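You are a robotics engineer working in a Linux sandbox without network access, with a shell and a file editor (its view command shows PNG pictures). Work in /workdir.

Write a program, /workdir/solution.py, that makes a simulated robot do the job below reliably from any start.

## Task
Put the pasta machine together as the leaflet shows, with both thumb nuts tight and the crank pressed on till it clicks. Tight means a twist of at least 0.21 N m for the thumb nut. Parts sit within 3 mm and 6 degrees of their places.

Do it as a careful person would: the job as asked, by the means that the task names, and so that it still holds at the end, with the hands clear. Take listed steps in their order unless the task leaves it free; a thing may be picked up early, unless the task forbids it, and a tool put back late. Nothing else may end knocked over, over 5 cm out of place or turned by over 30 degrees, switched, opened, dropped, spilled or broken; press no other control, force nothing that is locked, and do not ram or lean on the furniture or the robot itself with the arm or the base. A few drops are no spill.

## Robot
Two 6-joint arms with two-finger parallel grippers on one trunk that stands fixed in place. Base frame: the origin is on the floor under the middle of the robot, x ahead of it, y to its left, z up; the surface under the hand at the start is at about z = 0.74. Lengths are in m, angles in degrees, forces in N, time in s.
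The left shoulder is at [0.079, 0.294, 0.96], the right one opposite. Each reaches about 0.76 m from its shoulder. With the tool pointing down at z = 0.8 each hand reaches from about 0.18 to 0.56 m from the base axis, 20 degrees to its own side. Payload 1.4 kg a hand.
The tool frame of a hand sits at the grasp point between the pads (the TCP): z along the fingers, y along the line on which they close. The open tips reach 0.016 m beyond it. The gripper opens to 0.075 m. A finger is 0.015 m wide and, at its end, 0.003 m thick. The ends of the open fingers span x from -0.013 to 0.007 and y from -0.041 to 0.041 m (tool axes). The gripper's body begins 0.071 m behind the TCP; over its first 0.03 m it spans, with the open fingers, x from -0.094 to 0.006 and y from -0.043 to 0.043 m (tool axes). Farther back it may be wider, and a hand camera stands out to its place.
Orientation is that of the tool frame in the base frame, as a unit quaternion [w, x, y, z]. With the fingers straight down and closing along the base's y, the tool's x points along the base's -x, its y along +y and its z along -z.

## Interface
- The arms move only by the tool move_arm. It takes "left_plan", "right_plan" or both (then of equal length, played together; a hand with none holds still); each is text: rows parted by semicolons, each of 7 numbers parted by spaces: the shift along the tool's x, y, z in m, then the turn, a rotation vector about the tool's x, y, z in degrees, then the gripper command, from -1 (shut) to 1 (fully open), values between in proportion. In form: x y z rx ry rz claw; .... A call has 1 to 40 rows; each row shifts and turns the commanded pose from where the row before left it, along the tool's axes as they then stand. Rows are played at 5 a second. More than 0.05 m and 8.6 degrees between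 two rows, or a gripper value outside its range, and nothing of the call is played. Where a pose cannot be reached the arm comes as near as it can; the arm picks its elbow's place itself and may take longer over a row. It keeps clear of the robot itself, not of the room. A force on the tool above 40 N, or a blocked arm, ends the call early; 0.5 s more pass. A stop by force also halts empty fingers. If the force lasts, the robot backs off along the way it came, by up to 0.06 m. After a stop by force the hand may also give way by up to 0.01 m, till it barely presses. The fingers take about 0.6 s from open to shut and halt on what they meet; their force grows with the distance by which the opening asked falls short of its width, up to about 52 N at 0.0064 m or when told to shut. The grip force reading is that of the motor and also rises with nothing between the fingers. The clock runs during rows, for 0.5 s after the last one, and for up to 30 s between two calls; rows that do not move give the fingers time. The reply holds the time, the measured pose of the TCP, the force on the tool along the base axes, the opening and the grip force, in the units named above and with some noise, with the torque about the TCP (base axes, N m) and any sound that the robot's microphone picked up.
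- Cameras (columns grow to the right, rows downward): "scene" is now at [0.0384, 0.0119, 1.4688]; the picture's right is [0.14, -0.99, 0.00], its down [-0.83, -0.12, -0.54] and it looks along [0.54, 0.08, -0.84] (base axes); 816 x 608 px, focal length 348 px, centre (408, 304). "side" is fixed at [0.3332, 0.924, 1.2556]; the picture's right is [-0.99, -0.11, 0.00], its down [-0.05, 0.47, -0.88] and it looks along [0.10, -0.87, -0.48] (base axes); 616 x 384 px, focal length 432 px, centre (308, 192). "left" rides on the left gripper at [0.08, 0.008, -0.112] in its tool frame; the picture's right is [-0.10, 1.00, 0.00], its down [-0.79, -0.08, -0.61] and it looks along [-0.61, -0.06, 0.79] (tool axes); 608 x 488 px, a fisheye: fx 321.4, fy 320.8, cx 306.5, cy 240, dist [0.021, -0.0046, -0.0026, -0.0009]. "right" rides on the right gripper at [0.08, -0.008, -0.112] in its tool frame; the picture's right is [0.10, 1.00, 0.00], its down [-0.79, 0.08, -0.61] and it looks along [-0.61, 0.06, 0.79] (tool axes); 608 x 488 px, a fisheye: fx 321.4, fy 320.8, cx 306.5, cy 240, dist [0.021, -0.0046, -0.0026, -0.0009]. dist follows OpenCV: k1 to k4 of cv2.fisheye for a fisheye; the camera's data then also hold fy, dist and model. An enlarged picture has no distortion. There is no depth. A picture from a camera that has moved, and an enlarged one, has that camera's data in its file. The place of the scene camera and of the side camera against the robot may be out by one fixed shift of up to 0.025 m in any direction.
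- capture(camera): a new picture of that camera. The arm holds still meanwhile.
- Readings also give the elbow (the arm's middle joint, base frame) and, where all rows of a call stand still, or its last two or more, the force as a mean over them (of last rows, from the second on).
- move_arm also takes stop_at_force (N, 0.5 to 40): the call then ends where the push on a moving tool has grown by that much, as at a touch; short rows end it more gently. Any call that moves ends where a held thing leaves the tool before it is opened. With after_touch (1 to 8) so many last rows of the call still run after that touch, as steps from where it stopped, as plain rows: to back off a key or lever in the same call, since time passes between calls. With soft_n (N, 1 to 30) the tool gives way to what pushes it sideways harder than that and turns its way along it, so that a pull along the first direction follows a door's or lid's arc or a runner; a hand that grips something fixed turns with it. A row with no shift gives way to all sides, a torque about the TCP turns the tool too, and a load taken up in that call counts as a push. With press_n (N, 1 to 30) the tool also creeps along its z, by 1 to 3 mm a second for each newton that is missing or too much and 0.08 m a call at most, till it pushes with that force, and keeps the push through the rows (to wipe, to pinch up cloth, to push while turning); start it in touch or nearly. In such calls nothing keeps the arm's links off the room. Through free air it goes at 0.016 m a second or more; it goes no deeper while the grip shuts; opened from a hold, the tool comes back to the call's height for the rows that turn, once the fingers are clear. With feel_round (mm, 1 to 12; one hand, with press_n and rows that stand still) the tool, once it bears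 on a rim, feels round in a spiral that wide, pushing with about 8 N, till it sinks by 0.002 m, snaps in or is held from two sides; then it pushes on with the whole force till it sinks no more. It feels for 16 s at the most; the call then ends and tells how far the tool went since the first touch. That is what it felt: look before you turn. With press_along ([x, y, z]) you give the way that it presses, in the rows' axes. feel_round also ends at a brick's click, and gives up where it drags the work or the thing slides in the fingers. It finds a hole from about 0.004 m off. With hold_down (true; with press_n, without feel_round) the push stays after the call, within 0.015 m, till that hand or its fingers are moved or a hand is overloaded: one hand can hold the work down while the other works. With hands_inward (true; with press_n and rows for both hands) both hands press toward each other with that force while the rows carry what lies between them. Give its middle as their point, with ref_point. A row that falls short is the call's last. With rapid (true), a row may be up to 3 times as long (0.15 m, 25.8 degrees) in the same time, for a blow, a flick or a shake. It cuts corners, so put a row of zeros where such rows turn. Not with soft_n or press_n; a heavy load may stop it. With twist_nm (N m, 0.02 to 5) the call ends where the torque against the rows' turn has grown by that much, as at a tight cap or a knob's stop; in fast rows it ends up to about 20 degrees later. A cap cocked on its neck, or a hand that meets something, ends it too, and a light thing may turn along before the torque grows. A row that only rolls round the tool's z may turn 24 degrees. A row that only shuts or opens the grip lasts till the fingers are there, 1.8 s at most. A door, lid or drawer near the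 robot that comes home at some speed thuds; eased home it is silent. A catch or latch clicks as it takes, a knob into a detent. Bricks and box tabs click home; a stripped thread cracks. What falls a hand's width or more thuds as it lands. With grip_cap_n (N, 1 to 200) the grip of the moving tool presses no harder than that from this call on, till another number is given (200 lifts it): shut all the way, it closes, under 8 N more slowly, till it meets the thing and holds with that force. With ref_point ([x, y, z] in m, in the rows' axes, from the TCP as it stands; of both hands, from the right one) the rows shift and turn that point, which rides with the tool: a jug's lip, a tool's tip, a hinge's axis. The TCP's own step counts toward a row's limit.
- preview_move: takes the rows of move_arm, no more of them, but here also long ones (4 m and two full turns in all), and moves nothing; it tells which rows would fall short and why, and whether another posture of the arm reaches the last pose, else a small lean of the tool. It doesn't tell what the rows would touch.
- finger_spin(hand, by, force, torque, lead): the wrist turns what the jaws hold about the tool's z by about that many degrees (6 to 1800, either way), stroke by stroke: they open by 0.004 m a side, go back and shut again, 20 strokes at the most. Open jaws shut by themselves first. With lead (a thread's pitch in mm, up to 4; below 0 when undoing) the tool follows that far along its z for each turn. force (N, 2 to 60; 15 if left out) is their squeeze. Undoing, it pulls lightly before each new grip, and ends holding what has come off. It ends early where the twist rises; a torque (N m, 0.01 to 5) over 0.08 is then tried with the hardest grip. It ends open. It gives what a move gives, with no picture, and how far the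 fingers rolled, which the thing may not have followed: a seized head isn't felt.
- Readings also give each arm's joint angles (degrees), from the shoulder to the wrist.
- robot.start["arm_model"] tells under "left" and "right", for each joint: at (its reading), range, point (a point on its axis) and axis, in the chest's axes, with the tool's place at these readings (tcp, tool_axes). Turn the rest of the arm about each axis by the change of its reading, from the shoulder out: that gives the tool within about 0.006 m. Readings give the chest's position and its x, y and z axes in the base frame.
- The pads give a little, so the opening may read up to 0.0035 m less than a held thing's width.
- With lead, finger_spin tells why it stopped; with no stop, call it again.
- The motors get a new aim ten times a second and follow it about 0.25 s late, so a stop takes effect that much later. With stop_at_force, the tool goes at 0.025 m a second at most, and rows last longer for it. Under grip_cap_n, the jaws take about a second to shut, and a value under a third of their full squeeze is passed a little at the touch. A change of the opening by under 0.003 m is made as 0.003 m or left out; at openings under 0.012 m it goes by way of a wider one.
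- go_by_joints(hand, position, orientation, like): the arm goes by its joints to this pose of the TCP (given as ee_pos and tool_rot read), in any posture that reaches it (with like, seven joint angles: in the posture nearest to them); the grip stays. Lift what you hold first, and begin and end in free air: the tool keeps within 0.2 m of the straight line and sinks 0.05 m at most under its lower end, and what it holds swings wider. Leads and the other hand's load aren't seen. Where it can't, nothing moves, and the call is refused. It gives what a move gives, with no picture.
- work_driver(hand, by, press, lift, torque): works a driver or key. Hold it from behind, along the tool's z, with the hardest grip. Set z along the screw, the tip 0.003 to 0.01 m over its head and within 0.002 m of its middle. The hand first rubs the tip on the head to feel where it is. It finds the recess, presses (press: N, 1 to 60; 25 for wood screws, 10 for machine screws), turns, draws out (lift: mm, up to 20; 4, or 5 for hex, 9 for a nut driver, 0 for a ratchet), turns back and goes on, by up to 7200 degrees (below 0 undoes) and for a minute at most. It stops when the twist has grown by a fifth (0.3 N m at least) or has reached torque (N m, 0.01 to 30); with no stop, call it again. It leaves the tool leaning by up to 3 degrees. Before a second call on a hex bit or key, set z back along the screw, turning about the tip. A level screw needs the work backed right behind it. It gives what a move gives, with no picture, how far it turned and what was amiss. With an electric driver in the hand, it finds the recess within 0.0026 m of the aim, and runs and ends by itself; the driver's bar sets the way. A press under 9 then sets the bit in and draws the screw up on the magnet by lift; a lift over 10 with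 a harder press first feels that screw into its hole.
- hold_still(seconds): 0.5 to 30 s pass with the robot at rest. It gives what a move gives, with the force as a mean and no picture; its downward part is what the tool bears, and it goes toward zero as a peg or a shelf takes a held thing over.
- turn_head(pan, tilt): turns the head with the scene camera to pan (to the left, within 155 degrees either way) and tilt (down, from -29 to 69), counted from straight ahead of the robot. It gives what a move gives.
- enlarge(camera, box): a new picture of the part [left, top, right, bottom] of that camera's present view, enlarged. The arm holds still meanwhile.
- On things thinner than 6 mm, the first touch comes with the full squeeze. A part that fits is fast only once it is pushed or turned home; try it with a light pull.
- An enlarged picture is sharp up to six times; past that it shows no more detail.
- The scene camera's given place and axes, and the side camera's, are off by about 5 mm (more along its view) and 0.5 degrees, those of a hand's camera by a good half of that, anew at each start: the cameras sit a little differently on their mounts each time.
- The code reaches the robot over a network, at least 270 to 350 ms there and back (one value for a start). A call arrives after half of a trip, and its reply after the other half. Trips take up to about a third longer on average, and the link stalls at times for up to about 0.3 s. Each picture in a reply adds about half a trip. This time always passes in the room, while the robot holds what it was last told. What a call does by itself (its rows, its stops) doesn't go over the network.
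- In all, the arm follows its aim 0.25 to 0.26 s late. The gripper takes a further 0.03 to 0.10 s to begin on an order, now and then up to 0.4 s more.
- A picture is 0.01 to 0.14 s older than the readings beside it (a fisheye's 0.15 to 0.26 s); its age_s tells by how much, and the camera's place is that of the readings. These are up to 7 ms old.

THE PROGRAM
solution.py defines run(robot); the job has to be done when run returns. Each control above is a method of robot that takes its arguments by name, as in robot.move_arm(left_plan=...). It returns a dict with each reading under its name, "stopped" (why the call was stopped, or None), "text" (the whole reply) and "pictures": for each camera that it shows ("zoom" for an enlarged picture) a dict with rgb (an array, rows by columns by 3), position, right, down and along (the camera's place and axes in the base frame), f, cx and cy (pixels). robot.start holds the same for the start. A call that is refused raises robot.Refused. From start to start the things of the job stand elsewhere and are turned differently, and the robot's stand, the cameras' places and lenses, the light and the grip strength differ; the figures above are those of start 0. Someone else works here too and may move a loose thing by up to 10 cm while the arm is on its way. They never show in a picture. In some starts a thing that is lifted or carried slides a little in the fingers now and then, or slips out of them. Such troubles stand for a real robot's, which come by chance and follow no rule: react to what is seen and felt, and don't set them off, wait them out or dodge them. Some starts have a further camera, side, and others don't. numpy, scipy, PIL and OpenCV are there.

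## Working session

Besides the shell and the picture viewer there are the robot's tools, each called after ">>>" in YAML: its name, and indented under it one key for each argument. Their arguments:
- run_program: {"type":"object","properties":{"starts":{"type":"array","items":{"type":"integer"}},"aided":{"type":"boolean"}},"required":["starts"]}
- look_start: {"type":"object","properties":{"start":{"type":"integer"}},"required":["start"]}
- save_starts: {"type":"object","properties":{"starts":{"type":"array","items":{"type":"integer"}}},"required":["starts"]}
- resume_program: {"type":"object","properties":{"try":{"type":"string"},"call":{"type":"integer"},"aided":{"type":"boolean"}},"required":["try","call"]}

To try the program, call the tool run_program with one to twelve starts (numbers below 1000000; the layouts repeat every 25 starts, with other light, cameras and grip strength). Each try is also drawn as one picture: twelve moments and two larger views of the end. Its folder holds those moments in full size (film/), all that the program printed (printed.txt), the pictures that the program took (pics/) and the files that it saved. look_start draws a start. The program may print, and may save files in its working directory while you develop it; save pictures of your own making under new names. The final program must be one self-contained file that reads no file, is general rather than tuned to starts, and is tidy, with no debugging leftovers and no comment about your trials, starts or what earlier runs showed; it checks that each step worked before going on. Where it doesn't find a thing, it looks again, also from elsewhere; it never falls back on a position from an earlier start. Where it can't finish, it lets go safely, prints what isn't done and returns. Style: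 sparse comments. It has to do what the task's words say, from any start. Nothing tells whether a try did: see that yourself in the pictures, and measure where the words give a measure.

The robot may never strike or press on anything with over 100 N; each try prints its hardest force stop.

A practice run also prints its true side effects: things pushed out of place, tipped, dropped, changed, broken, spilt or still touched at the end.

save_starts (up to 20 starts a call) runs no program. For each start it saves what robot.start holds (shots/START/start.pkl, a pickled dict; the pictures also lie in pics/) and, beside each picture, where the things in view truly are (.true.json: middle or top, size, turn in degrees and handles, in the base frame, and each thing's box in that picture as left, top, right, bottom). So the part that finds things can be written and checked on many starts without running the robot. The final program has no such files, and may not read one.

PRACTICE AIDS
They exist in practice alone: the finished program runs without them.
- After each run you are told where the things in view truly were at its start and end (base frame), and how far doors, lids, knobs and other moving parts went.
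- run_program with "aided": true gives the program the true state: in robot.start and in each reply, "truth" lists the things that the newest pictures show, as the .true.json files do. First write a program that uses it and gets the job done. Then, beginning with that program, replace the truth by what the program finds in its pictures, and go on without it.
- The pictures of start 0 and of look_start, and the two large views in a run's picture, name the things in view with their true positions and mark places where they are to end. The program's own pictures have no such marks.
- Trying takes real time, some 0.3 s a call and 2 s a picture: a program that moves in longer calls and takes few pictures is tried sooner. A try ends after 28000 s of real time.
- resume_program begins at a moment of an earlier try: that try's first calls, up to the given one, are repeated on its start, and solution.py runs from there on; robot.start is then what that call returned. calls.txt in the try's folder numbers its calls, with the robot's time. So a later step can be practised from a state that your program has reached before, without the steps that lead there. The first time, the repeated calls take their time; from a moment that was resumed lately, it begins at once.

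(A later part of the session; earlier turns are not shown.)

```bash
cd /workdir; cat src/75_hands.py src/90_job.py
```

```text
# ---------------------------------------------------------------- taking, laying down, and sliding the frame

Load = namedtuple("Load", "part pose width grip origin")


def padded(shape, M, margin):
    return apply(M, shape.corners + margin * np.sign(shape.corners - shape.middle))


def in_view(view, shape, M, near, others):
    """How much of a shape's outline, as the bodies near it leave it, is not hidden by the others too."""
    return len(outline(view, shape, M, near + others).points) / max(len(outline(view, shape, M, near).points), 1)


def spiral(number, normal=Z):
    """Points of an even spiral in the plane through y across a normal."""
    return np.sqrt(number) * (np.cross(normal, Y) * np.cos(2.4 * number) + Y * np.sin(2.4 * number))


class Handler(Mover):
    def neighbours(self, part, radius=0.16):
        return [(shape, M) for shape, M in self.scene.bodies(part)
                if shape.bound.distance(apply(inv(M), [part.middle]))[0] < radius]

    def spot(self, arm, part):
        """Looks at a loose part from the hand, corrects its pose, and tells whether it was there."""
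        kind, shape, scene = part.kind, part.kind.shape, self.scene
        view, hand = arm.look(padded(shape, part.pose, 0.012))
        others = [hand, *self.neighbours(part)]
        self.balance(arm, view, [part.body, *others])
        found = refine(view, shape, part.pose, (12, 12, 2, 6, 6, 8), others, 0.018, enough=0.55)
        merit, M = merit_of(view, shape, found, others), found.pose
        pixel = view.pixels(apply(M, shape.middle))[0]
        for enough, tilt, slanted, margin in ((0.7, 8, False, 0.07), (0.5, 15, True, 0.12)):
            if merit < enough:
                rival, N = identify(view, kind, pixel, scene.floor, others, tilt, slanted)
                merit, M = (rival, N) if rival > merit + margin else (merit, M)
        show("spot", view, [(shape, M)], others, kind.name, merit, found.support, (apply(M, shape.middle) - part.middle) / MM, gap(kind.nearest(M, part.pose), part.pose)[1])  #dev
        there = merit > kind.least and not (merit < 0.45 and mistaken(view, kind, merit, M, scene.floor, others))
        part.checked = there and merit > kind.least + 0.12
        if there:
            part.pose, part.merit = scene.settled(kind, kind.nearest(M, part.pose), view.pose[:3, 3]), merit
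        if not part.checked:
            scene.phantoms.append((kind, part.middle))
        return there

    def examine(self, part):
        """Takes a close look at a loose part from where it is best seen."""
        points = apply(part.pose, part.kind.shape.corners) * (1, 1, 0) + (0, 0, part.middle[2])
        arm, _ = self.vantage(points + 3 * MM * unit(points - part.middle), np.ones(len(points)))
        if arm and not self.spot(arm, part):
            raise Trouble(f"the {part.kind.name} is not where it was seen")
        part.checked = True

    def hunt(self, kind):
        """Looks for a part with the hands' cameras, first where the head's view is blocked."""
        scene, doubtful = self.scene, []
        cells = grid_over(scene.region, 0.025)
        cells = np.c_[cells, scene.floor(cells) + 0.01][within(scene.region, cells)]
        cells = cells[in_sight(scene.bodies(), np.r_[scene.region.mean(0), 9], cells)]
        needs = (1.06 - in_sight(scene.bodies(), scene.eye[:3, 3], cells)) * np.exp(-18 * scene.off_mats(cells))
        near = np.linalg.norm(cells[:, None] - cells, axis=2) < 0.13
        for _ in range(30):
            patch = np.flatnonzero(near[np.argmax(near @ needs)])
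            arm, seen = self.vantage(cells[patch], needs[patch])
            needs[patch] *= np.where(seen, 0.01, 0.3)
            if arm is None:
                continue
            view, hand = arm.look(cells[patch])
            self.balance(arm, view, [hand, *scene.bodies()])
            found = search(view, kind, 1, circle(cells[patch].mean(0), 0.15), scene.floor, [hand, *scene.bodies()])
            found = [Part(kind, M, merit) for merit, M in found[:2] if merit > 0.7 * kind.least]
            show("hunt", view, [part.body for part in found], [hand], kind.name, cells[patch].mean(0), [part.merit for part in found])  #dev
            for part in found:
                doubtful += [part] * self.spot(arm, part)
                if part.checked:
                    return scene.parts.append(part)
        if not doubtful:
            raise Trouble(f"no {kind.name} was found")
        scene.parts.append(max(doubtful, key=lambda part: part.merit * scene.trust(kind, part.pose)))

    def rake(self, arm, part, T, stroke):
        """Drags a part along the table with the shut finger tips on its top."""
        self.scene.failures.append(T)
        arm.set_opening(0)
        self.travel(arm, self.backed(arm, T, 0.04 * Z, 0), 3 * MM)
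        arm.go(shift(0.01 * Z) @ T, 1.5 * MM)
        arm.touch(T, -Z, 3 * MM)
        start = arm.pose
        arm.bear(arm.q, -RAKING * Z)
        path = arm.straight(shift(stroke) @ start, 5 * MM, start)
        stopped = arm.follow(path, [[(RAKING * (0.4 * unit(stroke) - Z), TIP)]] * len(path))
        note("raked", stopped, (start - T)[:3, 3] / MM, stroke / MM, (arm.pose - start)[:3, 3] / MM, arm.value("ft_force"))  #dev
        part.pose = shift((arm.pose - start)[:3, 3] * (1, 1, 0)) @ part.pose
        self.ease(arm, Z)
        self.examine(part)

    def ease(self, arm, away):
        arm.follow(np.linspace(arm.command - arm.sag, arm.q, 5)[1:])
        self.withdraw(arm, 0.035 * away)

    def take(self, arm, part, grip, T):
        """Looks at a part, takes it by the grip of this number near the tool pose T, and lifts it."""
        width = GRIPS[part.kind.name].widths[grip]
        arm.claw = 1.0
        self.travel(arm, self.backed(arm, T, -STAND_OFF * T[:3, 2], width + TAKE_GAP), 4 * MM)
        if not self.spot(arm, part):
            raise Trouble(f"the {part.kind.name} is not where it was seen")
        options = takings(self.scene, [arm], part)
        apart = np.linalg.norm((options.tools - T)[:, :3, :3], axis=(1, 2))
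        costs = np.where((options.index == grip) & (apart < 0.6), options.rated[0] + 4 * apart, np.inf)
        if not np.isfinite(costs.min(initial=np.inf)) or gap(options.tools[costs.argmin()], T)[0] > 0.02:
            raise Trouble(f"the {part.kind.name} lies otherwise than planned for")
        T, like = options.tools[costs.argmin()], options.parts[costs.argmin()]
        openings = np.minimum(width + TAKE_GAP + np.arange(0, 15, 2) * MM, FULL_GAP)
        tools, skin = np.array([T] * len(openings)), apply(part.pose, part.kind.shape.skin(2 * MM))
        rooms = [clearance(tools, openings, openings, points) for points in (skin, self.scene.points(part.middle, part))]
        arm.set_opening(openings[np.argmax(np.minimum(np.min(rooms, 0), 6 * MM))])
        arm.go(T @ shift(-0.022 * Z), 1.5 * MM)
        self.grasp(arm, part, T, width)
        part.pose, tool = like, arm.pose
        held = self.squared(inv(tool) @ like, inv(GRIPS[part.kind.name].tools[grip]))
        arm.load = Load(part, held, arm.opening, grip, like)
        self.withdraw(arm, LIFT * Z, 4 * MM)
        note("lifted", arm.opening / MM, arm.sag, arm.value("ft_force"))  #dev
        self.study_load(arm, first=True)
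        M, skin = tool @ arm.load.pose, part.kind.shape.skin()
        arm.load = arm.load._replace(origin=shift(Z * (apply(like, skin)[:, 2].min() - apply(M, skin)[:, 2].min())) @ M)

    def grasp(self, arm, part, T, width):
        arm.go(T, 1.2 * MM, 0.008)
        note("at grip", untwist(inv(T) @ arm.pose)[:3] / MM, arm.sag)  #dev
        arm.grip(0)
        note("gripped", arm.opening / MM, width / MM, untwist(inv(T) @ arm.pose)[:3] / MM)  #dev
        if not -5 * MM < arm.opening - width < 2.5 * MM:
            part.checked = False
            self.let_go(arm, width + TAKE_GAP)
            raise Trouble(f"the {part.kind.name} was not gripped")

    @staticmethod
    def squared(held, planned):
        """A part's pose in the hand, once the fingers have turned and centred it."""
        M = swing(held[:3, :3] @ planned[1, :3], Y) @ held
        return shift(-apply(M, inv(planned)[:3, 3])[1] * Y) @ M

    def check_load(self, arm):
        part = arm.load.part
        if arm.opening < arm.load.width - 3.5 * MM:
            arm.load = None
            self.scene.parts.remove(part)
            raise Trouble(f"the {part.kind.name} has slipped out of the hand")
        part.pose = arm.pose @ arm.load.pose

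    def study_load(self, arm, view=None, bodies=(), first=False):
        """Measures how the part sits in the hand; its distance counts for less where it is partly hidden."""
        self.check_load(arm)
        part, held = arm.load[:2]
        shape, hand = part.kind.shape, [(hand_shape(arm.opening), UPRIGHT)]
        view = view or arm.look(padded(shape, arm.pose @ held, 5 * MM))[0]
        view, others = view.placed(inv(arm.pose) @ view.pose), [(other, inv(arm.pose) @ M) for other, M in bodies]
        found = fit(view, shape, held, np.repeat([0.4, 0.7], 3), hand + others, 0.4 * MM)
        if first or found.support < 0.6:
            moved = refine(view, shape, held, (3, 1, 3, 2, 6, 2), hand + others, 6 * MM, MM, enough=0.55)
            found = moved if first or moved.support * moved.length > 1.3 * found.support * found.length + 3 else found
        M, middle, share = part.kind.nearest(found.pose, held), apply(held, shape.middle), in_view(view, shape, held, hand, others)
        change, ray = apply(M, shape.middle) - middle, unit(middle - view.pose[:3, 3])
        trust = 1 if first else share ** 2 if norm(np.cross(change, ray)) > 1.5 * MM else share ** 4 / 2
        show("held", view, [(shape, found.pose)], hand + others, part.kind.name, found.support, change / MM, np.degrees(logm(M @ inv(held))), share, trust)  #dev
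        if found.support > 0.25:
            arm.load = arm.load._replace(pose=shift((min(trust, 1) - 1) * (change @ ray) * ray) @ M)
        self.check_load(arm)

    def let_go(self, arm, opening, back=0.045):
        """Opens the hand and draws it back."""
        if arm.load:
            arm.load.part.pose = arm.pose @ arm.load.pose
        arm.load = None
        arm.grip(opening)
        self.withdraw(arm, -back * arm.pose[:3, 2])

    def lay(self, arm, M):
        """Lays the held part down at the pose M, or a little beside it if it comes to rest too high there."""
        part = arm.load.part
        self.travel(arm, self.backed(arm, M @ inv(arm.load.pose), LIFT * Z, arm.opening))
        self.study_load(arm)
        for misses in range(8):
            N = shift(1.6 * MM * spiral(misses)) @ M
            T = N @ inv(arm.load.pose)
            arm.go(shift(8 * MM * Z) @ T, 1.5 * MM, 0.012)
            arm.touch(T, -Z, 4 * MM)
            self.check_load(arm)
            note("laid", misses, (arm.pose - T)[:3, 3] / MM)  #dev
            if (arm.pose - T)[2, 3] < (3 if part.kind.round else 5) * MM:
                self.let_go(arm, arm.load.width + TAKE_GAP, STAND_OFF)
                part.pose = N
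                return
        self.withdraw(arm, LIFT * Z)
        raise Trouble(f"the {part.kind.name} does not come to rest")

    def put_back(self, arm):
        """Lays the held part down where it was taken from; if that fails, chooses a bare spot for the next try."""
        self.check_load(arm)
        part, _, _, grip, origin = arm.load
        try:
            self.lay(arm, origin)
        except Trouble:
            holds = np.full((len(self.arms), len(GRIPS[part.kind.name].costs)), np.inf)
            holds[self.arms.index(arm), grip] = 0
            leg = leg_aside(self.scene, self.arms, part, holds, holds, [origin[:3, 3]]) if arm.load else None
            if leg and np.isfinite(leg.cost):
                arm.load = arm.load._replace(origin=leg.depot.parts[leg.depot.best(leg.hold)])
            raise

    def set_down(self, arm):
        """Lowers the held part until it rests on something, and lets go."""
        T = arm.pose
        while T[2, 3] > TABLE_Z and (arm.pose - T)[2, 3] < 5 * MM and arm.solve(shift(-0.01 * Z) @ T)[1] > 1:
            T = shift(-0.01 * Z) @ T
            arm.follow(arm.joints([T]))
        self.let_go(arm, arm.load.width + TAKE_GAP)

    def check_frame(self, arm, reach=0.02):
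        """Corrects the frame's pose by a picture from the hand."""
        view, hand = arm.look(padded(FRAME, self.scene.frame, 0))
        found = self.sight(arm, view, hand, reach)
        show("frame", view, [(FRAME, found.pose)], [hand], found.support, gap(found.pose, self.scene.frame))  #dev
        if found.support < 0.3:
            raise Trouble("the frame is not where it was")
        self.scene.set_frame(found.pose)

    def pull(self, arm, hold, poses):
        """Grips a side plate and slides the frame through some poses."""
        scene = self.scene
        arm.claw = 1.0
        T = scene.frame @ hold
        self.travel(arm, self.backed(arm, T, 0.085 * Z, 0.034))
        self.check_frame(arm)
        T = scene.frame @ hold
        arm.set_opening(0.034)
        arm.go(shift(0.04 * Z) @ T, 3 * MM)
        arm.go(T, 2 * MM)
        arm.grip(0)
        try:
            if not 7 * MM < arm.opening < 15 * MM:
                raise Trouble("the frame was not gripped")
            self.drag(arm, poses, np.array([-np.sign(hold[0, 3]) * FRAME.hi[0], 0, 0]))
        finally:
            arm.follow([arm.q] * 2)
            arm.grip(0.034)
            self.withdraw(arm, 0.07 * Z)
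        self.locate_frame()

    def drag(self, arm, poses, heel):
        """Takes most of the weight off the gripped side, so that the frame slides on its far edge, the heel."""
        scene, held = self.scene, inv(arm.pose) @ self.scene.frame
        poses = [blend(poses[max(i - 1, 0)], poses[i + 1], 0.5) for i in range(1, len(poses) - 1)] + [poses[-1]]
        lift, pull, done, still = 11.0, 5.0, 0, 0
        for _ in range(2 * len(poses) + 6):
            chunk, before = np.array(poses[done:done + 3]), scene.frame
            moves = np.diff([apply(M, heel) for M in (before, *chunk)], axis=0)
            forces = [[(lift * Z, np.zeros(3)), (pull * move / max(norm(move), 0.01), apply(held, heel))] for move in moves]
            stopped = arm.follow(arm.joints(chunk @ inv(held)), forces)
            yaw = turn(Z, heading(arm.pose[:3, 1]) - heading(inv(held)[:3, 1]))
            scene.set_frame(shift(arm.pose[:3, 3]) @ yaw @ shift(-inv(held)[:3, 3]))
            rise = arm.pose[2, 3] - TABLE_Z - inv(held)[2, 3]
            lag = (apply(chunk[-1], heel) - apply(scene.frame, heel)) @ unit(moves[-1])
            distance, degrees = gap(scene.frame, chunk[-1])
            note("pulled", done, len(poses), distance / MM, degrees, rise / MM, lag / MM, lift, pull, arm.opening / MM, arm.value("ft_force"), stopped)  #dev
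            still = still + 1 if norm(apply(before, heel) - apply(scene.frame, heel)) < MM else 0
            if stopped or distance > 0.07 or still > 4:
                break
            lift = np.clip(lift + np.clip((3 * MM - rise) * 300, -2, 1), 5, 14)
            pull = np.clip(pull + 100 * lag, 2, 9)
            if done + 3 >= len(poses) and distance < 0.012 and degrees < 5:
                return
            done = min(done + (3 if distance < 0.025 and degrees < 15 else 2 if distance < 0.04 else 0), len(poses) - 1)
        if gap(scene.frame, poses[-1])[0] > 0.02:
            raise Trouble("the frame sticks")
# ---------------------------------------------------------------- the job

class Job(Fitter):
    def __init__(self, robot):
        super().__init__(robot)
        self.steps, self.surveyed, self.placed = rated_steps(), False, False
        self.gears = [seat for seat in itertools.chain(*self.steps) if seat.kind.name == "gear"]

    def open_seats(self):
        return [[seat for seat in step if not seat.fast] for step in self.steps if not all(seat.fast for seat in step)]

    def empty_seats(self):
        return [seat for step in self.steps for seat in step if seat.part is None]

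    def place_frame(self):
        """Slides the frame to where the hands can best reach the seats that are still empty."""
        for _ in range(6):
            slides = Slides(self.scene, self.arms)
            leg = next(slides.legs(slides.best(self.empty_seats())), None)
            if leg is None:
                break
            self.pull(*leg)
            mark(self, "pulled")  #dev
        self.placed = True

    def goal(self, seat, part):
        """The ways to hold a part before its seat, with regard to what stands round the frame."""
        scene = self.scene
        options, away = seat.options.moved(scene.frame), scene.frame[:3, :3] @ seat.run_up
        around = [*scene.fixtures, *(other.body for other in scene.loose() if other is not part)]
        points = gather(around, apply(scene.frame, seat.pose[:3, 3]), 0, 0.27, scene.cloth)
        room = np.minimum(*(clearance(shift(k * away) @ options.tools, options.widths, options.widths, points) for k in (0, 1)))
        options.costs = options.costs + room_costs(room, 8 * MM) + scene.shunned(options.tools)
        if seat.kind.name != "crank":
            return options.rate(self.arms, away)
        points = scene.points(apply(scene.frame, seat.pose[:3, 3]), part)
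        free = [[lowered(arm, options.tools, options.parts, tilt, 1, points)[1] for tilt in TILTS] for arm in self.arms]
        return options.rate(self.arms, away, 5 * ~np.any(free, 1))

    def carry(self, part, start, leg, seat=None, goal=None):
        arm, tool = self.arms[leg.hold[0]], start.tools[start.best(leg.hold)]
        try:
            self.take(arm, part, leg.hold[1], tool)
            mark(self, "taken")  #dev
            onward = leg.depot or goal
            option = onward.best(leg.hold)
            tool = onward.tools[option]
            self.lay(arm, onward.parts[option]) if leg.depot else self.mount(arm, seat, option)
        except Trouble:
            self.scene.failures.append(tool)
            raise
        mark(self, "laid" if leg.depot else seat.label)  #dev

    def advance(self, seats):
        """Takes the part that has the least choice of these seats, and fits it or lays it down on its way there."""
        scene, plans = self.scene, []
        for part in scene.loose():
            goals = [(seat, self.goal(seat, part)) for seat in seats if seat.kind is part.kind]
            if goals:
                start = takings(scene, self.arms, part)
                costs = np.array([(start.holds + goal.holds).min() for _, goal in goals])
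                plans.append(((min(np.sum(costs < RELAY + 3), 3), costs.min()), part, start, goals))
        plans.sort(key=lambda plan: plan[0])
        for _, part, start, goals in plans:
            leg = first_leg(scene, self.arms, part, start.holds, np.min([goal.holds for _, goal in goals], 0))
            if np.isfinite(leg.cost):
                seat, goal = min(goals, key=lambda entry: entry[1].holds[leg.hold])
                note("plan", seat.label, part.middle, leg.cost, leg.hold, leg.depot is not None)  #dev
                return self.carry(part, start, leg, seat, goal)
        for _, part, _, _ in plans:
            if not part.checked:
                return self.examine(part)
        for _, part, start, _ in plans:
            if not np.isfinite(start.holds.min()) and self.free(part):
                return
        unseen = [seat.kind for seat in seats if not scene.loose(seat.kind)]
        if unseen:
            return self.hunt(unseen[0])
        self.placed = False
        for _, part, _, _ in plans:
            part.checked = part.merit > part.kind.least + 0.12
        raise Trouble(f"no way to fit the {seats[0].label}")

    def free(self, part):
        """Lays another part aside that keeps the hands from this one, or else drags this one within their reach."""
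        scene = self.scene
        for other in sorted(scene.loose(), key=lambda other: norm(other.middle - part.middle))[1:5]:
            without = copy.copy(scene)
            without.parts = [p for p in scene.parts if p is not other]
            if np.isfinite(takings(without, self.arms, part).holds.min()):
                start = takings(scene, self.arms, other)
                goal = np.min([self.goal(seat, other).holds for seat in self.empty_seats() if seat.kind is other.kind], 0)
                leg = leg_aside(scene, self.arms, other, start.holds, goal, [part.middle])
                note("aside", other.kind.name, leg.cost, leg.hold)  #dev
                if np.isfinite(leg.cost):
                    self.carry(other, start, leg)
                    return True
        raking = best_rake(scene, self.arms, part)
        if raking:
            self.rake(*raking)
        return bool(raking)

    def proceed(self):
        """Does the next thing that the state of the job asks for."""
        seats = self.open_seats()[0]
        slack = [seat for seat in seats if seat.part]
        for arm in self.arms:
            if arm.load:
                return self.put_back(arm)
        if not self.surveyed:
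            self.survey()
            self.surveyed = True
        for arm in self.arms:
            if not arm.calibrated:
                self.calibrate(arm)
                mark(self, "calibrated")  #dev
        if not self.placed:
            self.place_frame()
        elif self.gears and any(seat.kind.name == "guard" for seat in seats):
            self.nudge(self.gears.pop())
        elif not slack:
            self.advance(seats)
        elif slack[0].kind.name == "nut":
            self.tighten(slack[0])
            mark(self, "tightened")  #dev
        else:
            self.press(slack[0])

    def assemble(self):
        setbacks, left = 0, None
        while self.open_seats() and setbacks < 12:
            try:
                self.proceed()
            except Exception as trouble:
                print(f"Setback: {trouble}.")
                note("SETBACK", trouble if isinstance(trouble, Trouble) else __import__("traceback").format_exc())  #dev
                setbacks, self.surveyed = setbacks + 1, False
            if left != sum(map(len, self.open_seats())):
                setbacks, left = 0, sum(map(len, self.open_seats()))

    def retire(self):
        """Lays down what is held and takes the hands away."""
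        for arm in self.arms:
            for action in (self.put_back, self.put_back, self.set_down, self.park):
                try:
                    if arm.load or action == self.park:
                        action(arm)
                except Exception as trouble:
                    print(f"Setback: {trouble}.")


def run(robot):
    job = Job(robot)
    job.assemble()
    job.retire()
    undone = [seat.label for seat in itertools.chain(*job.open_seats())]
    print("Not done: " + ", ".join(undone) + "." if undone else "The pasta machine is assembled.")
```

```bash
cd /workdir; cat src/50_scene.py src/35_hand.py; cat src/15_parts.py
```

```text
# ---------------------------------------------------------------- what is where

PARTS = {"guard": 1, "grooved roller": 2, "feed table": 1, "keeper": 2, "drive roller": 1, "smooth roller": 1,
         "block": 4, "gear": 4, "crank": 1, "nut": 2}
FRAME, STAND = SHAPES["frame"], (SHAPES["stand"], np.eye(4))


class Part:
    """A part at a pose, checked if a hand's camera gave it; once it is fitted, seat is its pose in the frame."""

    def __init__(self, kind, M, merit=1.0):
        self.kind, self.pose, self.merit, self.checked, self.seat = kind, M, merit, False, None

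    @property
    def body(self):
        return self.kind.shape, self.pose

    @property
    def middle(self):
        return apply(self.pose, self.kind.shape.middle)


def circle(centre, radius):
    return centre[:2] + radius * spin(2, np.arange(0, 360, 15))[:, :2, 0]


def within(ring, points):
    """Whether points lie in a convex polygon that runs anticlockwise."""
    inward = (np.roll(ring, -1, 0) - ring) @ [[0, 1], [-1, 0]]
    return np.all(points[..., :2] @ inward.T > (ring * inward).sum(1), axis=-1)


def levelled(M):
    return pose(turn(Z, heading(M[:3, 0])), (*M[:2, 3], TABLE_Z))


def in_sight(bodies, eye, points):
    return trace(bodies, eye, unit(points - eye))[0] > np.linalg.norm(points - eye, axis=1)


def grid_over(points, step):
    """The points of a level grid over the extent of some others."""
    return np.stack(np.meshgrid(*map(np.arange, points.min(0)[:2], points.max(0)[:2], [step] * 2)), -1).reshape(-1, 2)


def stitch(link, points, zoom=4):
    """One sharp picture from the head of all that lies between some points, made of enlarged tiles."""
    picture = link.picture("scene")
    size, pixels = np.array(picture["rgb"].shape[1::-1]), View(picture).pixels(points)
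    low, high = np.maximum(pixels.min(0), 0).astype(int), np.minimum(pixels.max(0), size).astype(int)
    image = cv2.resize(picture["rgb"][low[1]:high[1], low[0]:high[0]], None, fx=zoom, fy=zoom)
    whole = {"rgb": image, "f": zoom * picture["f"], "cx": zoom * (picture["cx"] - low[0]),
             "cy": zoom * (picture["cy"] - low[1]), **{k: picture[k] for k in ("position", "right", "down", "along")}}
    base, cuts = image.copy(), [np.linspace(a, b, int(np.ceil((b - a) * 3.6 / n)) + 1) for a, b, n in zip(low, high, size)]
    for (left, right), (top, bottom) in itertools.product(*(zip(c, c[1:]) for c in cuts)):
        tile = link.picture("scene", np.clip([left - 1, top - 1, right + 1, bottom + 1], 0, np.tile(size, 2)))
        k = whole["f"] / tile["f"]
        A = np.c_[k * np.eye(2), [whole[c] - 0.5 - k * (tile[c] - 0.5) for c in ("cx", "cy")]]
        under = cv2.warpAffine(base, A, tile["rgb"].shape[1::-1], flags=cv2.WARP_INVERSE_MAP, borderMode=cv2.BORDER_REPLICATE)
        gain = np.median(((under[::4, ::4] + 1.0) / (tile["rgb"][::4, ::4] + 1.0)).reshape(-1, 3), 0)
        cv2.warpAffine(np.uint8(np.clip(tile["rgb"] * gain, 0, 255)), A, image.shape[1::-1], image,
                       cv2.INTER_LINEAR, cv2.BORDER_TRANSPARENT)
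    return whole


class Scene:
    def __init__(self):
        self.frame, self.eye, self.white, self.bench, self.region = [None] * 5
        self.mats, self.fixtures, self.parts, self.phantoms, self.failures = [], [STAND], [], [], []
        self.cloth, self.bare, self.cradles = np.zeros((0, 3)), None, []

    def floor(self, xy, inset=0.0):
        xy = np.asarray(xy)[..., :2]
        on = [np.all(np.abs((xy - M[:2, 3]) @ M[:2, :2]) < SHAPES["mat"].hi[:2] - inset, axis=-1) for M in self.mats]
        return np.where(np.any(on, axis=0), MAT_Z, TABLE_Z)

    def settled(self, kind, M, eye):
        """A pose moved along the line of sight until the part rests on what lies under it."""
        skin, ray = apply(M, kind.shape.skin()), apply(M, kind.shape.middle) - eye
        height = (skin[:, 2] - self.floor(skin, 4 * MM)).min()
        height -= kind.lift * (height > kind.lift / 2)
        return shift(ray * 0.75 * height / -ray[2]) @ M if -7 * MM < height < 4 * MM else M

    def set_frame(self, F):
        self.frame = levelled(F)
        for part in self.fitted():
            part.pose = self.frame @ part.seat

    def fitted(self):
        return [part for part in self.parts if part.seat is not None]

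    def machine(self, F, without=None):
        """The frame with the parts that sit squarely in it as one shape, and the other fitted parts as bodies."""
        parts = [part for part in self.fitted() if part is not without]
        square = [part for part in parts if part.kind.name not in ("gear", "nut", "crank")]
        solids = [Moved(solid, part.seat[:3, 3]) for part in square for solid in part.kind.shape.solids]
        return Shape(FRAME.solids + solids), [(part.kind.shape, F @ part.seat) for part in parts if part not in square]

    def loose(self, kind=None):
        return [part for part in self.parts if part.seat is None and kind in (None, part.kind)]

    def bodies(self, *without):
        frame = [] if self.frame is None else [(FRAME, self.frame)]
        return [*frame, *self.fixtures, *(part.body for part in self.parts if part not in without)]

    def points(self, centre, *without, near=0.075, far=0.32):
        """Points on everything round a place: dense near it, sparse farther off."""
        return gather(self.bodies(*without), centre, near, far, self.cloth)

    def shunned(self, tools):
        """The cost of tool poses for being like ones that have failed."""
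        costs = np.zeros(len(tools))
        for T in self.failures:
            apart = np.linalg.norm((tools - T)[:, :3] * [1, 1, 1, 25], axis=(1, 2))
            costs += 6 * (1 - ramp(apart, 0.2, 0.9))
        return costs

    def find_bench(self, picture):
        """Finds the frame, the leaflet and the mats in a picture from the head."""
        view = View(picture)
        centre = view.on_plane(view.centre, MAT_Z)[0, :2]
        view.white = self.white = mat_colour(view, centre, [STAND])
        frames = search(view, KINDS["frame"], 1, circle(centre, 0.6), lambda xy: TABLE_Z, [STAND], 2)
        if not frames or frames[0][0] < 0.25:
            return False
        self.frame, self.fixtures = levelled(frames[0][1]), [STAND]
        leaflets = search(view, KINDS["leaflet"], 1, circle(2 * centre, 0.7), lambda xy: TABLE_Z, self.bodies(), 2)
        self.fixtures += [(SHAPES["leaflet"], M) for merit, M in leaflets[:1] if merit > 0.4]
        mats = find_mats(view, self.frame[:2, 3], self.bodies())
        self.mats = sorted((M for _, M in mats), key=lambda M: heading(M[:3, 3]))
        self.bench = turn(Z, heading(self.mats[1][:3, 3] - self.mats[0][:3, 3]) - 90)
        self.region = self.outline((0.06, 0.15), 0.15)
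        return min(score for score, _ in mats) > 0.55

    def outline(self, before, beyond):
        """The rectangle round both mats, widened on its near and right sides and on the other two."""
        corners = np.vstack([apply(inv(self.bench) @ M, SHAPES["mat"].corners) for M in self.mats])[:, :2]
        (x0, y0), (x1, y1) = corners.min(0) - before, corners.max(0) + beyond
        return np.array([(x0, y0), (x1, y0), (x1, y1), (x0, y1)]) @ self.bench[:2, :2].T

    def level(self, view):
        """Sets the head camera right by the frame, which stands flat on the table."""
        found = refine(view, FRAME, self.frame, (15, 15, 15, 1, 1, 2), self.fixtures, 0.02, 4 * MM).pose
        self.frame = levelled(found)
        self.eye = self.frame @ inv(found) @ view.pose
        right = view.placed(self.eye)

        def carried(shape, M, blur):
            M = pose(M, right.on_plane(view.pixels(M[:3, 3]), TABLE_Z)[0])
            return fit(right, shape, M, (4, 4, 0.3, 0.2, 0.2, 1), [STAND, (FRAME, self.frame)], blur).pose

        self.mats = [levelled(carried(SHAPES["mat"], M, 3 * MM)) for M in self.mats]
        self.fixtures[1:] = [(shape, carried(shape, M, 5 * MM)) for shape, M in self.fixtures[1:]]

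    def read(self, view, arms):
        """Finds the frame and the loose parts anew in a sharp picture from the head."""
        if self.eye is None:
            self.level(view)
        view, before, self.parts = view.placed(self.eye), self.loose(), self.fitted()
        self.sight_frame(view)
        for name, count in PARTS.items():
            self.parts += [p for p in before if p.kind.name == name and p.checked and self.unmoved(view, p, arms)]
            count -= sum(part.kind.name == name for part in self.parts)
            if count > 0:
                self.collect(view, KINDS[name], count, arms, [p.pose for p in before if p.kind.name == name])
        self.map_table(view, arms)
        self.cradles = self.cradles or [(part.kind, part.pose) for part in self.parts if part.kind.lift]
        show_survey(self, view)  #dev

    def unmoved(self, view, part, others):
        """Whether a picture shows a part where it was, or cannot show that place."""
        known = [*self.bodies(), *others]
        shown = in_sight(known, view.pose[:3, 3], apply(part.pose, part.kind.shape.skin()))
        return shown.mean() < 0.6 or seen_again(view, *part.body, known)[1] is part.pose

    def sight_frame(self, view):
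        machine, others = self.machine(self.frame)
        found = refine(view, machine, self.frame, (20, 20, 0.5, 0.2, 0.2, 8), self.fixtures + others, 0.03, 4 * MM)
        if found.support < 0.35:
            frames = search(view, KINDS["frame"], 1, self.region, lambda xy: TABLE_Z, self.fixtures, 1)
            found = found._replace(pose=frames[0][1]) if frames and frames[0][0] > 0.2 else found
        self.set_frame(found.pose)

    def collect(self, view, kind, count, others, hints):
        """Adds the best finds of a kind; the more often they have proved false, the clearer they must be."""
        found = search(view, kind, count, self.region, self.floor, [*self.bodies(), *others], 8, hints, partial(self.trust, kind))
        least = min(0.17 + 0.04 * sum(kind is other for other, _ in self.phantoms), 0.29)
        self.parts += [Part(kind, M, merit) for merit, M in found[:count] if merit > least]

    def off_mats(self, points):
        return np.min([SHAPES["mat"].distance(apply(inv(M), points)) for M in self.mats], 0)

    def trust(self, kind, M):
        """A find counts for less far from the mats, and where a hand has looked for it in vain."""
        middle = apply(M, kind.shape.middle)
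        vain = sum(kind is other and norm(middle - place) < 0.015 for other, place in self.phantoms)
        return (1 - 0.25 * ramp(self.off_mats([middle])[0], 0.03, 0.15)) * 0.5 ** vain

    def map_table(self, view, arms):
        """Notes where the cloth lies, and where the table is bare and level."""
        grain, small = 2 * MM, view.halved(2)
        points, colours, seen = plan_view(small, self.region.mean(0), 0.7, grain, self.bodies() + arms)
        inside = [within(ring, points) for ring in (self.outline((0, 0.35), 0.3), self.outline((-0.005, 0.04), 0.04))]
        logs = np.log(colours / view.white + 0.1)
        blue = (seen & inside[0] & (logs[..., 2] - logs[..., 0] > 0.4))[::4, ::4]
        self.cloth = np.vstack([points[::4, ::4][blue] + height * Z for height in (0.005, 0.025)])
        busy = np.abs(cv2.GaussianBlur(logs, (0, 0), 0.8) - cv2.GaussianBlur(logs, (0, 0), 4)).max(2) > 0.13
        step = cv2.morphologyEx(np.float32(self.floor(points)), cv2.MORPH_GRADIENT, np.ones((3, 3))) > MM
        self.bare = (seen & inside[1] & ~busy & ~step, points[0, 0, :2], grain)

    def bare_room(self, without, avoid):
        """A function that tells how far points lie inside the bare stretches of the table."""
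        bare, origin, grain = self.bare

        def cells(xy):
            return tuple(np.clip((xy[..., :2] - origin) / grain + 0.5, 0, len(bare) - 1).astype(int).T[::-1])

        bare = np.uint8(bare)
        bare[cells(gather([body for body in self.bodies(without) if body is not STAND], self.frame[:3, 3], 0, 1))] = 0
        margin = apply(self.frame, Box((-150, 150), (-115, 115), (0, 1), RED).skin(3 * MM))
        bare[cells(margin)] = 0
        for place in avoid:
            cv2.circle(bare, [int(v) for v in cells(place)[::-1]], int(0.12 / grain), 0, -1)
        room = cv2.distanceTransform(bare, cv2.DIST_L2, 5) * grain
        return lambda xy: room[cells(xy)].T


def gather(bodies, centre, near, far, extra=np.zeros((0, 3))):
    found = [extra[np.linalg.norm(extra - centre, axis=1) < far]]
    for shape, M in bodies:
        distance = shape.bound.distance(apply(inv(M), [centre]))[0]
        for spacing, low, high in ((3 * MM, 0, near), (10 * MM, near, far)):
            if distance < high:
                points = apply(M, shape.skin(spacing * (1 + (shape.size > 0.4))))
                distances = np.linalg.norm(points - centre, axis=1)
                found.append(points[(distances >= low) & (distances < high) & (points[:, 2] > TABLE_Z + MM)])
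    return np.vstack(found)
# ---------------------------------------------------------------- the hand's shape

FINGER_SECTIONS = ((16, -7, 3), (-10, -29, 7), (-40, -58, 17), (-55, -94, 22), (-72, -94, 22))
PALM = [Box((-94, 7), (-43, 43), (-101, -69), HAND), Rod(2, (-44, 0), (-140, -101), 33, HAND),
        Box((-85, -3), (-42, 42), (-205, -135), HAND)]
CAMERA = [Box((70, 110), (-24, 24), (-137, -96), HAND), Box((-15, 75), (-8, 8), (-130, -110), HAND)]
LINKS = [Shape([Rod(2, (0, 0), (-100, 25), 42, OTHER)]),
         Shape([Box((-25, 25), (-32, 32), (-20, 180), OTHER), Box((-32, 32), (-44, 44), (180, 295), OTHER)]),
         Shape([Box((-25, 90), (-44, 44), (0, 85), OTHER), Box((90, 275), (-32, 32), (35, 85), OTHER)]),
         Shape([Box((-25, 105), (-38, 38), (-30, 65), OTHER)])]
BULGES = ((2, (0.12, 0, 0.06), 0.04), (2, (0.19, 0, 0.06), 0.04), (2, (0.25, 0, 0.06), 0.04),
          (3, (0.02, 0, 0.017), 0.052), (3, (0.075, 0, 0.017), 0.052))
BALLS = (((-0.044, 0, -0.085), 0.06), ((-0.044, 0, -0.17), 0.06), ((0.09, 0, -0.116), 0.035))
FULL_GAP, TIP = 75 * MM, 16 * MM * Z


def finger(inner, side=1, extra=0):
    rings = [((back - extra, 6.5 + extra), sorted([side * (inner - extra / 2), side * (inner + thick + extra)]),
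              z + extra * (z > 0)) for z, back, thick in FINGER_SECTIONS]
    return [Taper(a, b, HAND) for a, b in zip(rings, rings[1:])]


def hand_shape(opening):
    """The hand as it hides things from its camera, a little larger than life."""
    return Shape(PALM + [solid for side in SIDES for solid in finger(opening / MM / 2, side, 2)])


class Field:
    """Distances from some solids, tabulated."""

    def __init__(self, solids, grain, reach):
        shape = Shape(solids)
        self.lo, self.grain = shape.lo - reach, grain
        grid = np.stack(np.meshgrid(*map(np.arange, self.lo, shape.hi + reach, [grain] * 3), indexing="ij"), -1)
        self.table = np.float32([shape.distance(layer.reshape(-1, 3)).reshape(layer.shape[:2]) for layer in grid])

    def __call__(self, *coordinates):
        index = [np.clip((c - lo) / self.grain + 0.5, 0, n - 1).astype(np.int32)
                 for c, lo, n in zip(coordinates, self.lo.tolist(), self.table.shape)]
        return self.table[tuple(index)]


FINGER_FIELD, BODY_FIELD = Field(finger(0), MM, 30 * MM), Field(PALM + CAMERA, 3 * MM, 40 * MM)


def in_tool(tools, points):
    tools, points = np.float32(tools), np.float32(points)
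    return tools[:, :3, :3].transpose(0, 2, 1) @ (points.T[None] - tools[:, :3, 3:])


def clearance(tools, narrow, wide, points):
    """How near the points come to the hand at each tool pose, with its opening between narrow and wide."""
    room = np.full(len(tools), 0.03)
    narrow, wide = (np.broadcast_to(np.float32(v) / 2, len(tools))[:, None] for v in (narrow, wide))
    for i in range(0, len(tools) if len(points) else 0, 40):
        part = slice(i, i + 40)
        x, y, z = in_tool(tools[part], points).transpose(1, 0, 2)
        out = np.abs(y) - np.clip(np.abs(y), narrow[part], wide[part])
        room[part] = np.minimum(FINGER_FIELD(x, out, z).min(1), BODY_FIELD(x, y, z).min(1) - 3 * MM)
    return room


def extremes(tools, wide):
    """The hand's outermost points at each tool pose; the first eight are the finger tips'."""
    tips = np.array([(x, s * y, z, s) for z, back, thick in (FINGER_SECTIONS[0], FINGER_SECTIONS[3])
                     for x in (back, 6.5) for y in (0, thick) for s in SIDES])
    rest = np.vstack([Shape([solid]).corners for solid in (PALM[0], PALM[2], CAMERA[0])])
    local = np.vstack([tips[:, :3] * MM, rest]) + np.multiply.outer(
        np.broadcast_to(wide, len(tools)) / 2, np.outer(np.r_[tips[:, 3], np.zeros(len(rest))], Y))
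    return local @ tools[:, :3, :3].transpose(0, 2, 1) + tools[:, None, :3, 3]
# ---------------------------------------------------------------- the machine's parts (mm)

SIDES = (-1, 1)
PLATES, MID_Y, SLOTS = (-51.2, 81.2), -18.5, (-54.5, 17.5)
PLATE_TOP, STUD_TOP, LOW_AXLE, HIGH_AXLE, THROW = 132.5, 166, 79.8, 110.4, 52.2


def frame_shape():
    solids = [Box((-115, 115), (-93.5, 93.5), (0, 12), RED, 2), Box((-30.3, 60.3), (-90.7, -74.5), (12, 12.2), WHITE, 0)]
    for x in PLATES:
        xs = (x - 6, x + 6)
        solids += [Box(xs, MID_Y + np.array([-60, 60]), (11, 73.3), RED, 0.6),
                   Rod(2, (x, MID_Y), (PLATE_TOP, STUD_TOP), 3, STEEL)]
        solids += [Box(xs, MID_Y + np.array(ys), (72.3, PLATE_TOP), RED)
                   for ys in ((-60, -42.4), (-29.6, 29.6), (42.4, 60))]
    for s in SIDES:
        post, dowel = (15 + 35 * s, 78), (-104.6, MID_Y + 40 * s)
        solids += [Rod(2, post, (12, 82), 7, STEEL), Rod(2, post, (82, 92), 3.8, STEEL),
                   Rod(2, dowel, (12, 23.3), 4, STEEL, (True, False)), Rod(2, dowel, (23.3, 24.8), (4, 2.5), STEEL)]
    return Shape(solids)


def roller_shape(material, end=90.6, *extra):
    return Shape([Rod(0, (0, 0), (-59, 59), 15.2, material), Rod(0, (0, 0), (-90.6, end), 6, STEEL), *extra])


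def bore(k, centre, span, radius):
    return Rod(k, centre, (span[0] - 0.05, span[1] + 0.05), radius, HOLE)


SHAPES = {
    "frame": frame_shape(),
    "grooved roller": roller_shape(BRASS),
    "smooth roller": roller_shape(STEEL),
    "drive roller": roller_shape(STEEL, 81.6, Rod(0, (0, 0), (81.6, 103.5), 5.7, BLACK)),
    "gear": Shape([Rod(0, (0, 0), (-7, 7), 15.53, CREAM), bore(0, (0, 0), (-7, 7), 7.3)], 0.4),
    "block": Shape([Box((-9.5, 9.5), (-11, 11), (0, 12), BRASS, 0.5),
                    Box((-5.75, 5.75), (-5.9, 5.9), (-16.5, 0), BRASS, 0.5),
                    *(Box((6.6 * s, 9.6 * s), (-11, 11), (-4.8, 0), BRASS, 0.5) for s in SIDES)]),
    "keeper": Shape([Box((-13.5, 13.5), (-52.8, 52.8), (0, 10), BLACK), bore(2, (0, 0), (0, 10), 3.66),
                     *(Box((10.3 * s, 13.5 * s), (-52.8, 52.8), (-4, 0), BLACK, 0.5) for s in SIDES)]),
    "nut": Shape([Rod(2, (0, 0), (4.8, 16.8), 13.6, STEEL), Rod(2, (0, 0), (0, 4.8), 7.7, STEEL, (True, False)),
                  bore(2, (0, 0), (0, 16.8), 3.1)], 0.25),
    "feed table": Shape([Box((-56.1, 56.1), (-24.1, 24.1), (0, 12), WOOD),
                         *(bore(2, (35 * s, 0), (0, 12), 4.4) for s in SIDES)]),
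    "guard": Shape([Box((0, 4), (-62.6, 62.6), (0, 121), RED), Box((0, 24.7), (-62.6, 62.6), (117, 121), RED),
                    Box((-22.6, 0), (-62.6, 62.6), (0, 6), RED), Box((0.3, 16.8), (-6.8, 6.8), (121, 143.4), BLACK, 2),
                    *(Box((0, 24.7), (58.6 * s, 62.6 * s), (0, 121), RED) for s in SIDES),
                    *(bore(2, (-12.8, 40 * s), (0, 6), 4.8) for s in SIDES)]),
    "crank": Shape([Rod(0, (0, 0), (0, 20.9), 10.9, STEEL), bore(0, (0, 0), (0, 2), 7.9),
                    Box((20.9, 25.3), (-11, 11), (-THROW - 2, 2), STEEL, 0.5),
                    Box((20.9, 25.3), (-3, 3), (-THROW - 10, 10), STEEL, 0.5),
                    *(Rod(0, (3 * s, z), (20.9, 25.3), 8, STEEL) for z in (2, -THROW - 2) for s in SIDES),
                    Rod(0, (0, -THROW), (25.3, 30.3), (7.6, 10.7), BLACK, (False, False)),
                    Rod(0, (0, -THROW), (30.3, 64.8), 10.7, BLACK, (False, False)),
                    Rod(0, (0, -THROW), (64.8, 68.8), (10.7, 7.6), BLACK, (False, True))]),
    "mat": Shape([Box((-170, 170), (-135, 135), (0, 9), MAT, 1)], 1),
    "leaflet": Shape([Box((0, 3), (-210, 210), (0, 300), WHITE)], 2),
    "stand": Shape([Box((-80, 162), (-432, 432), (795, 859), OTHER), Rod(2, (0, 0), (600, 795), 75, OTHER)], berth=9),
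}


class Kind:
    """A sort of part: its colour, the ways it can lie, and the turns that leave it looking the same."""

    def __init__(self, name, colour, rests, axis=Z, order=1, flips=None):
        self.name, self.shape, self.colour, self.rests = name, SHAPES[name], colour, rests
        self.axis, self.round = axis, order > 2
        self.girth = np.sort(self.shape.hi - self.shape.lo)[1 if name != "crank" else 0]
        self.lift = 4.8 * MM * ("roller" in name) + 8 * MM * (name == "feed table")
        self.least = 0.19 if "roller" in name or name == "crank" else 0.27
        self.turns = [turn(axis, 360 * i / order) for i in range(order)]
        if flips is not None:
            self.turns += [turn(flips, 180) @ S for S in self.turns]
        self.turns = np.array(self.turns)

    def attitudes(self, step):
        """The distinct ways to lie on a table, turned about the vertical by steps."""
        for rest in self.rests:
            up = rest[2, :3]
            alike = sum(angle(S[:3, :3] @ up, up) < 1 for S in self.turns)
            for yaw in np.arange(0, 360 / alike, step):
                yield turn(Z, yaw) @ rest

    def slants(self, count):
        """Ways to lie propped up on an edge or on another thing."""
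        random = np.random.default_rng(2)
        for i in range(count):
            yaw, side, tilt = random.uniform((0, 0, 10), (360, 360, 50))
            yield turn(Z, yaw) @ turn(X, tilt) @ turn(Z, side) @ self.rests[i % len(self.rests)]

    def nearest(self, M, like):
        """Of the poses that look the same as M, the one nearest to a given one."""
        options = M @ self.turns
        M = options[np.argmax((options[:, :3, :3] * like[:3, :3]).sum((1, 2)))]
        if self.round:
            M = pose(swing(like[:3, :3] @ self.axis, M[:3, :3] @ self.axis) @ like, M[:3, 3])
        return M


UPRIGHT = np.eye(4)
KINDS = {kind.name: kind for kind in (
    Kind("frame", RED, [UPRIGHT]),
    Kind("leaflet", WHITE, [turn(Y, 29)]),
    Kind("guard", RED, [UPRIGHT, turn(Y, 90), turn(Y, -100)]),
    Kind("grooved roller", BRASS, [UPRIGHT], X, 24, Z),
    Kind("feed table", WOOD, [UPRIGHT], Z, 2),
    Kind("drive roller", STEEL, [UPRIGHT], X, 24),
    Kind("smooth roller", STEEL, [UPRIGHT], X, 24, Z),
    Kind("keeper", BLACK, [UPRIGHT], Z, 2),
    Kind("crank", STEEL, [turn(X, 90), turn(X, -90)]),
    Kind("block", BRASS, [UPRIGHT, turn(Y, 90), turn(X, 90), turn(X, 180)], Z, 2),
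    Kind("gear", CREAM, [UPRIGHT, turn(Y, 90)], X, 24, Z),
    Kind("nut", STEEL, [UPRIGHT, turn(X, 90), turn(X, 180)], Z, 24),
)}
WEIGHTS = {"guard": 1.0, "grooved roller": 2.0, "feed table": 0.5, "drive roller": 2.0, "smooth roller": 2.0,
           "keeper": 0.5, "crank": 0.5, "block": 0.3, "gear": 0.1, "nut": 0.2}
```

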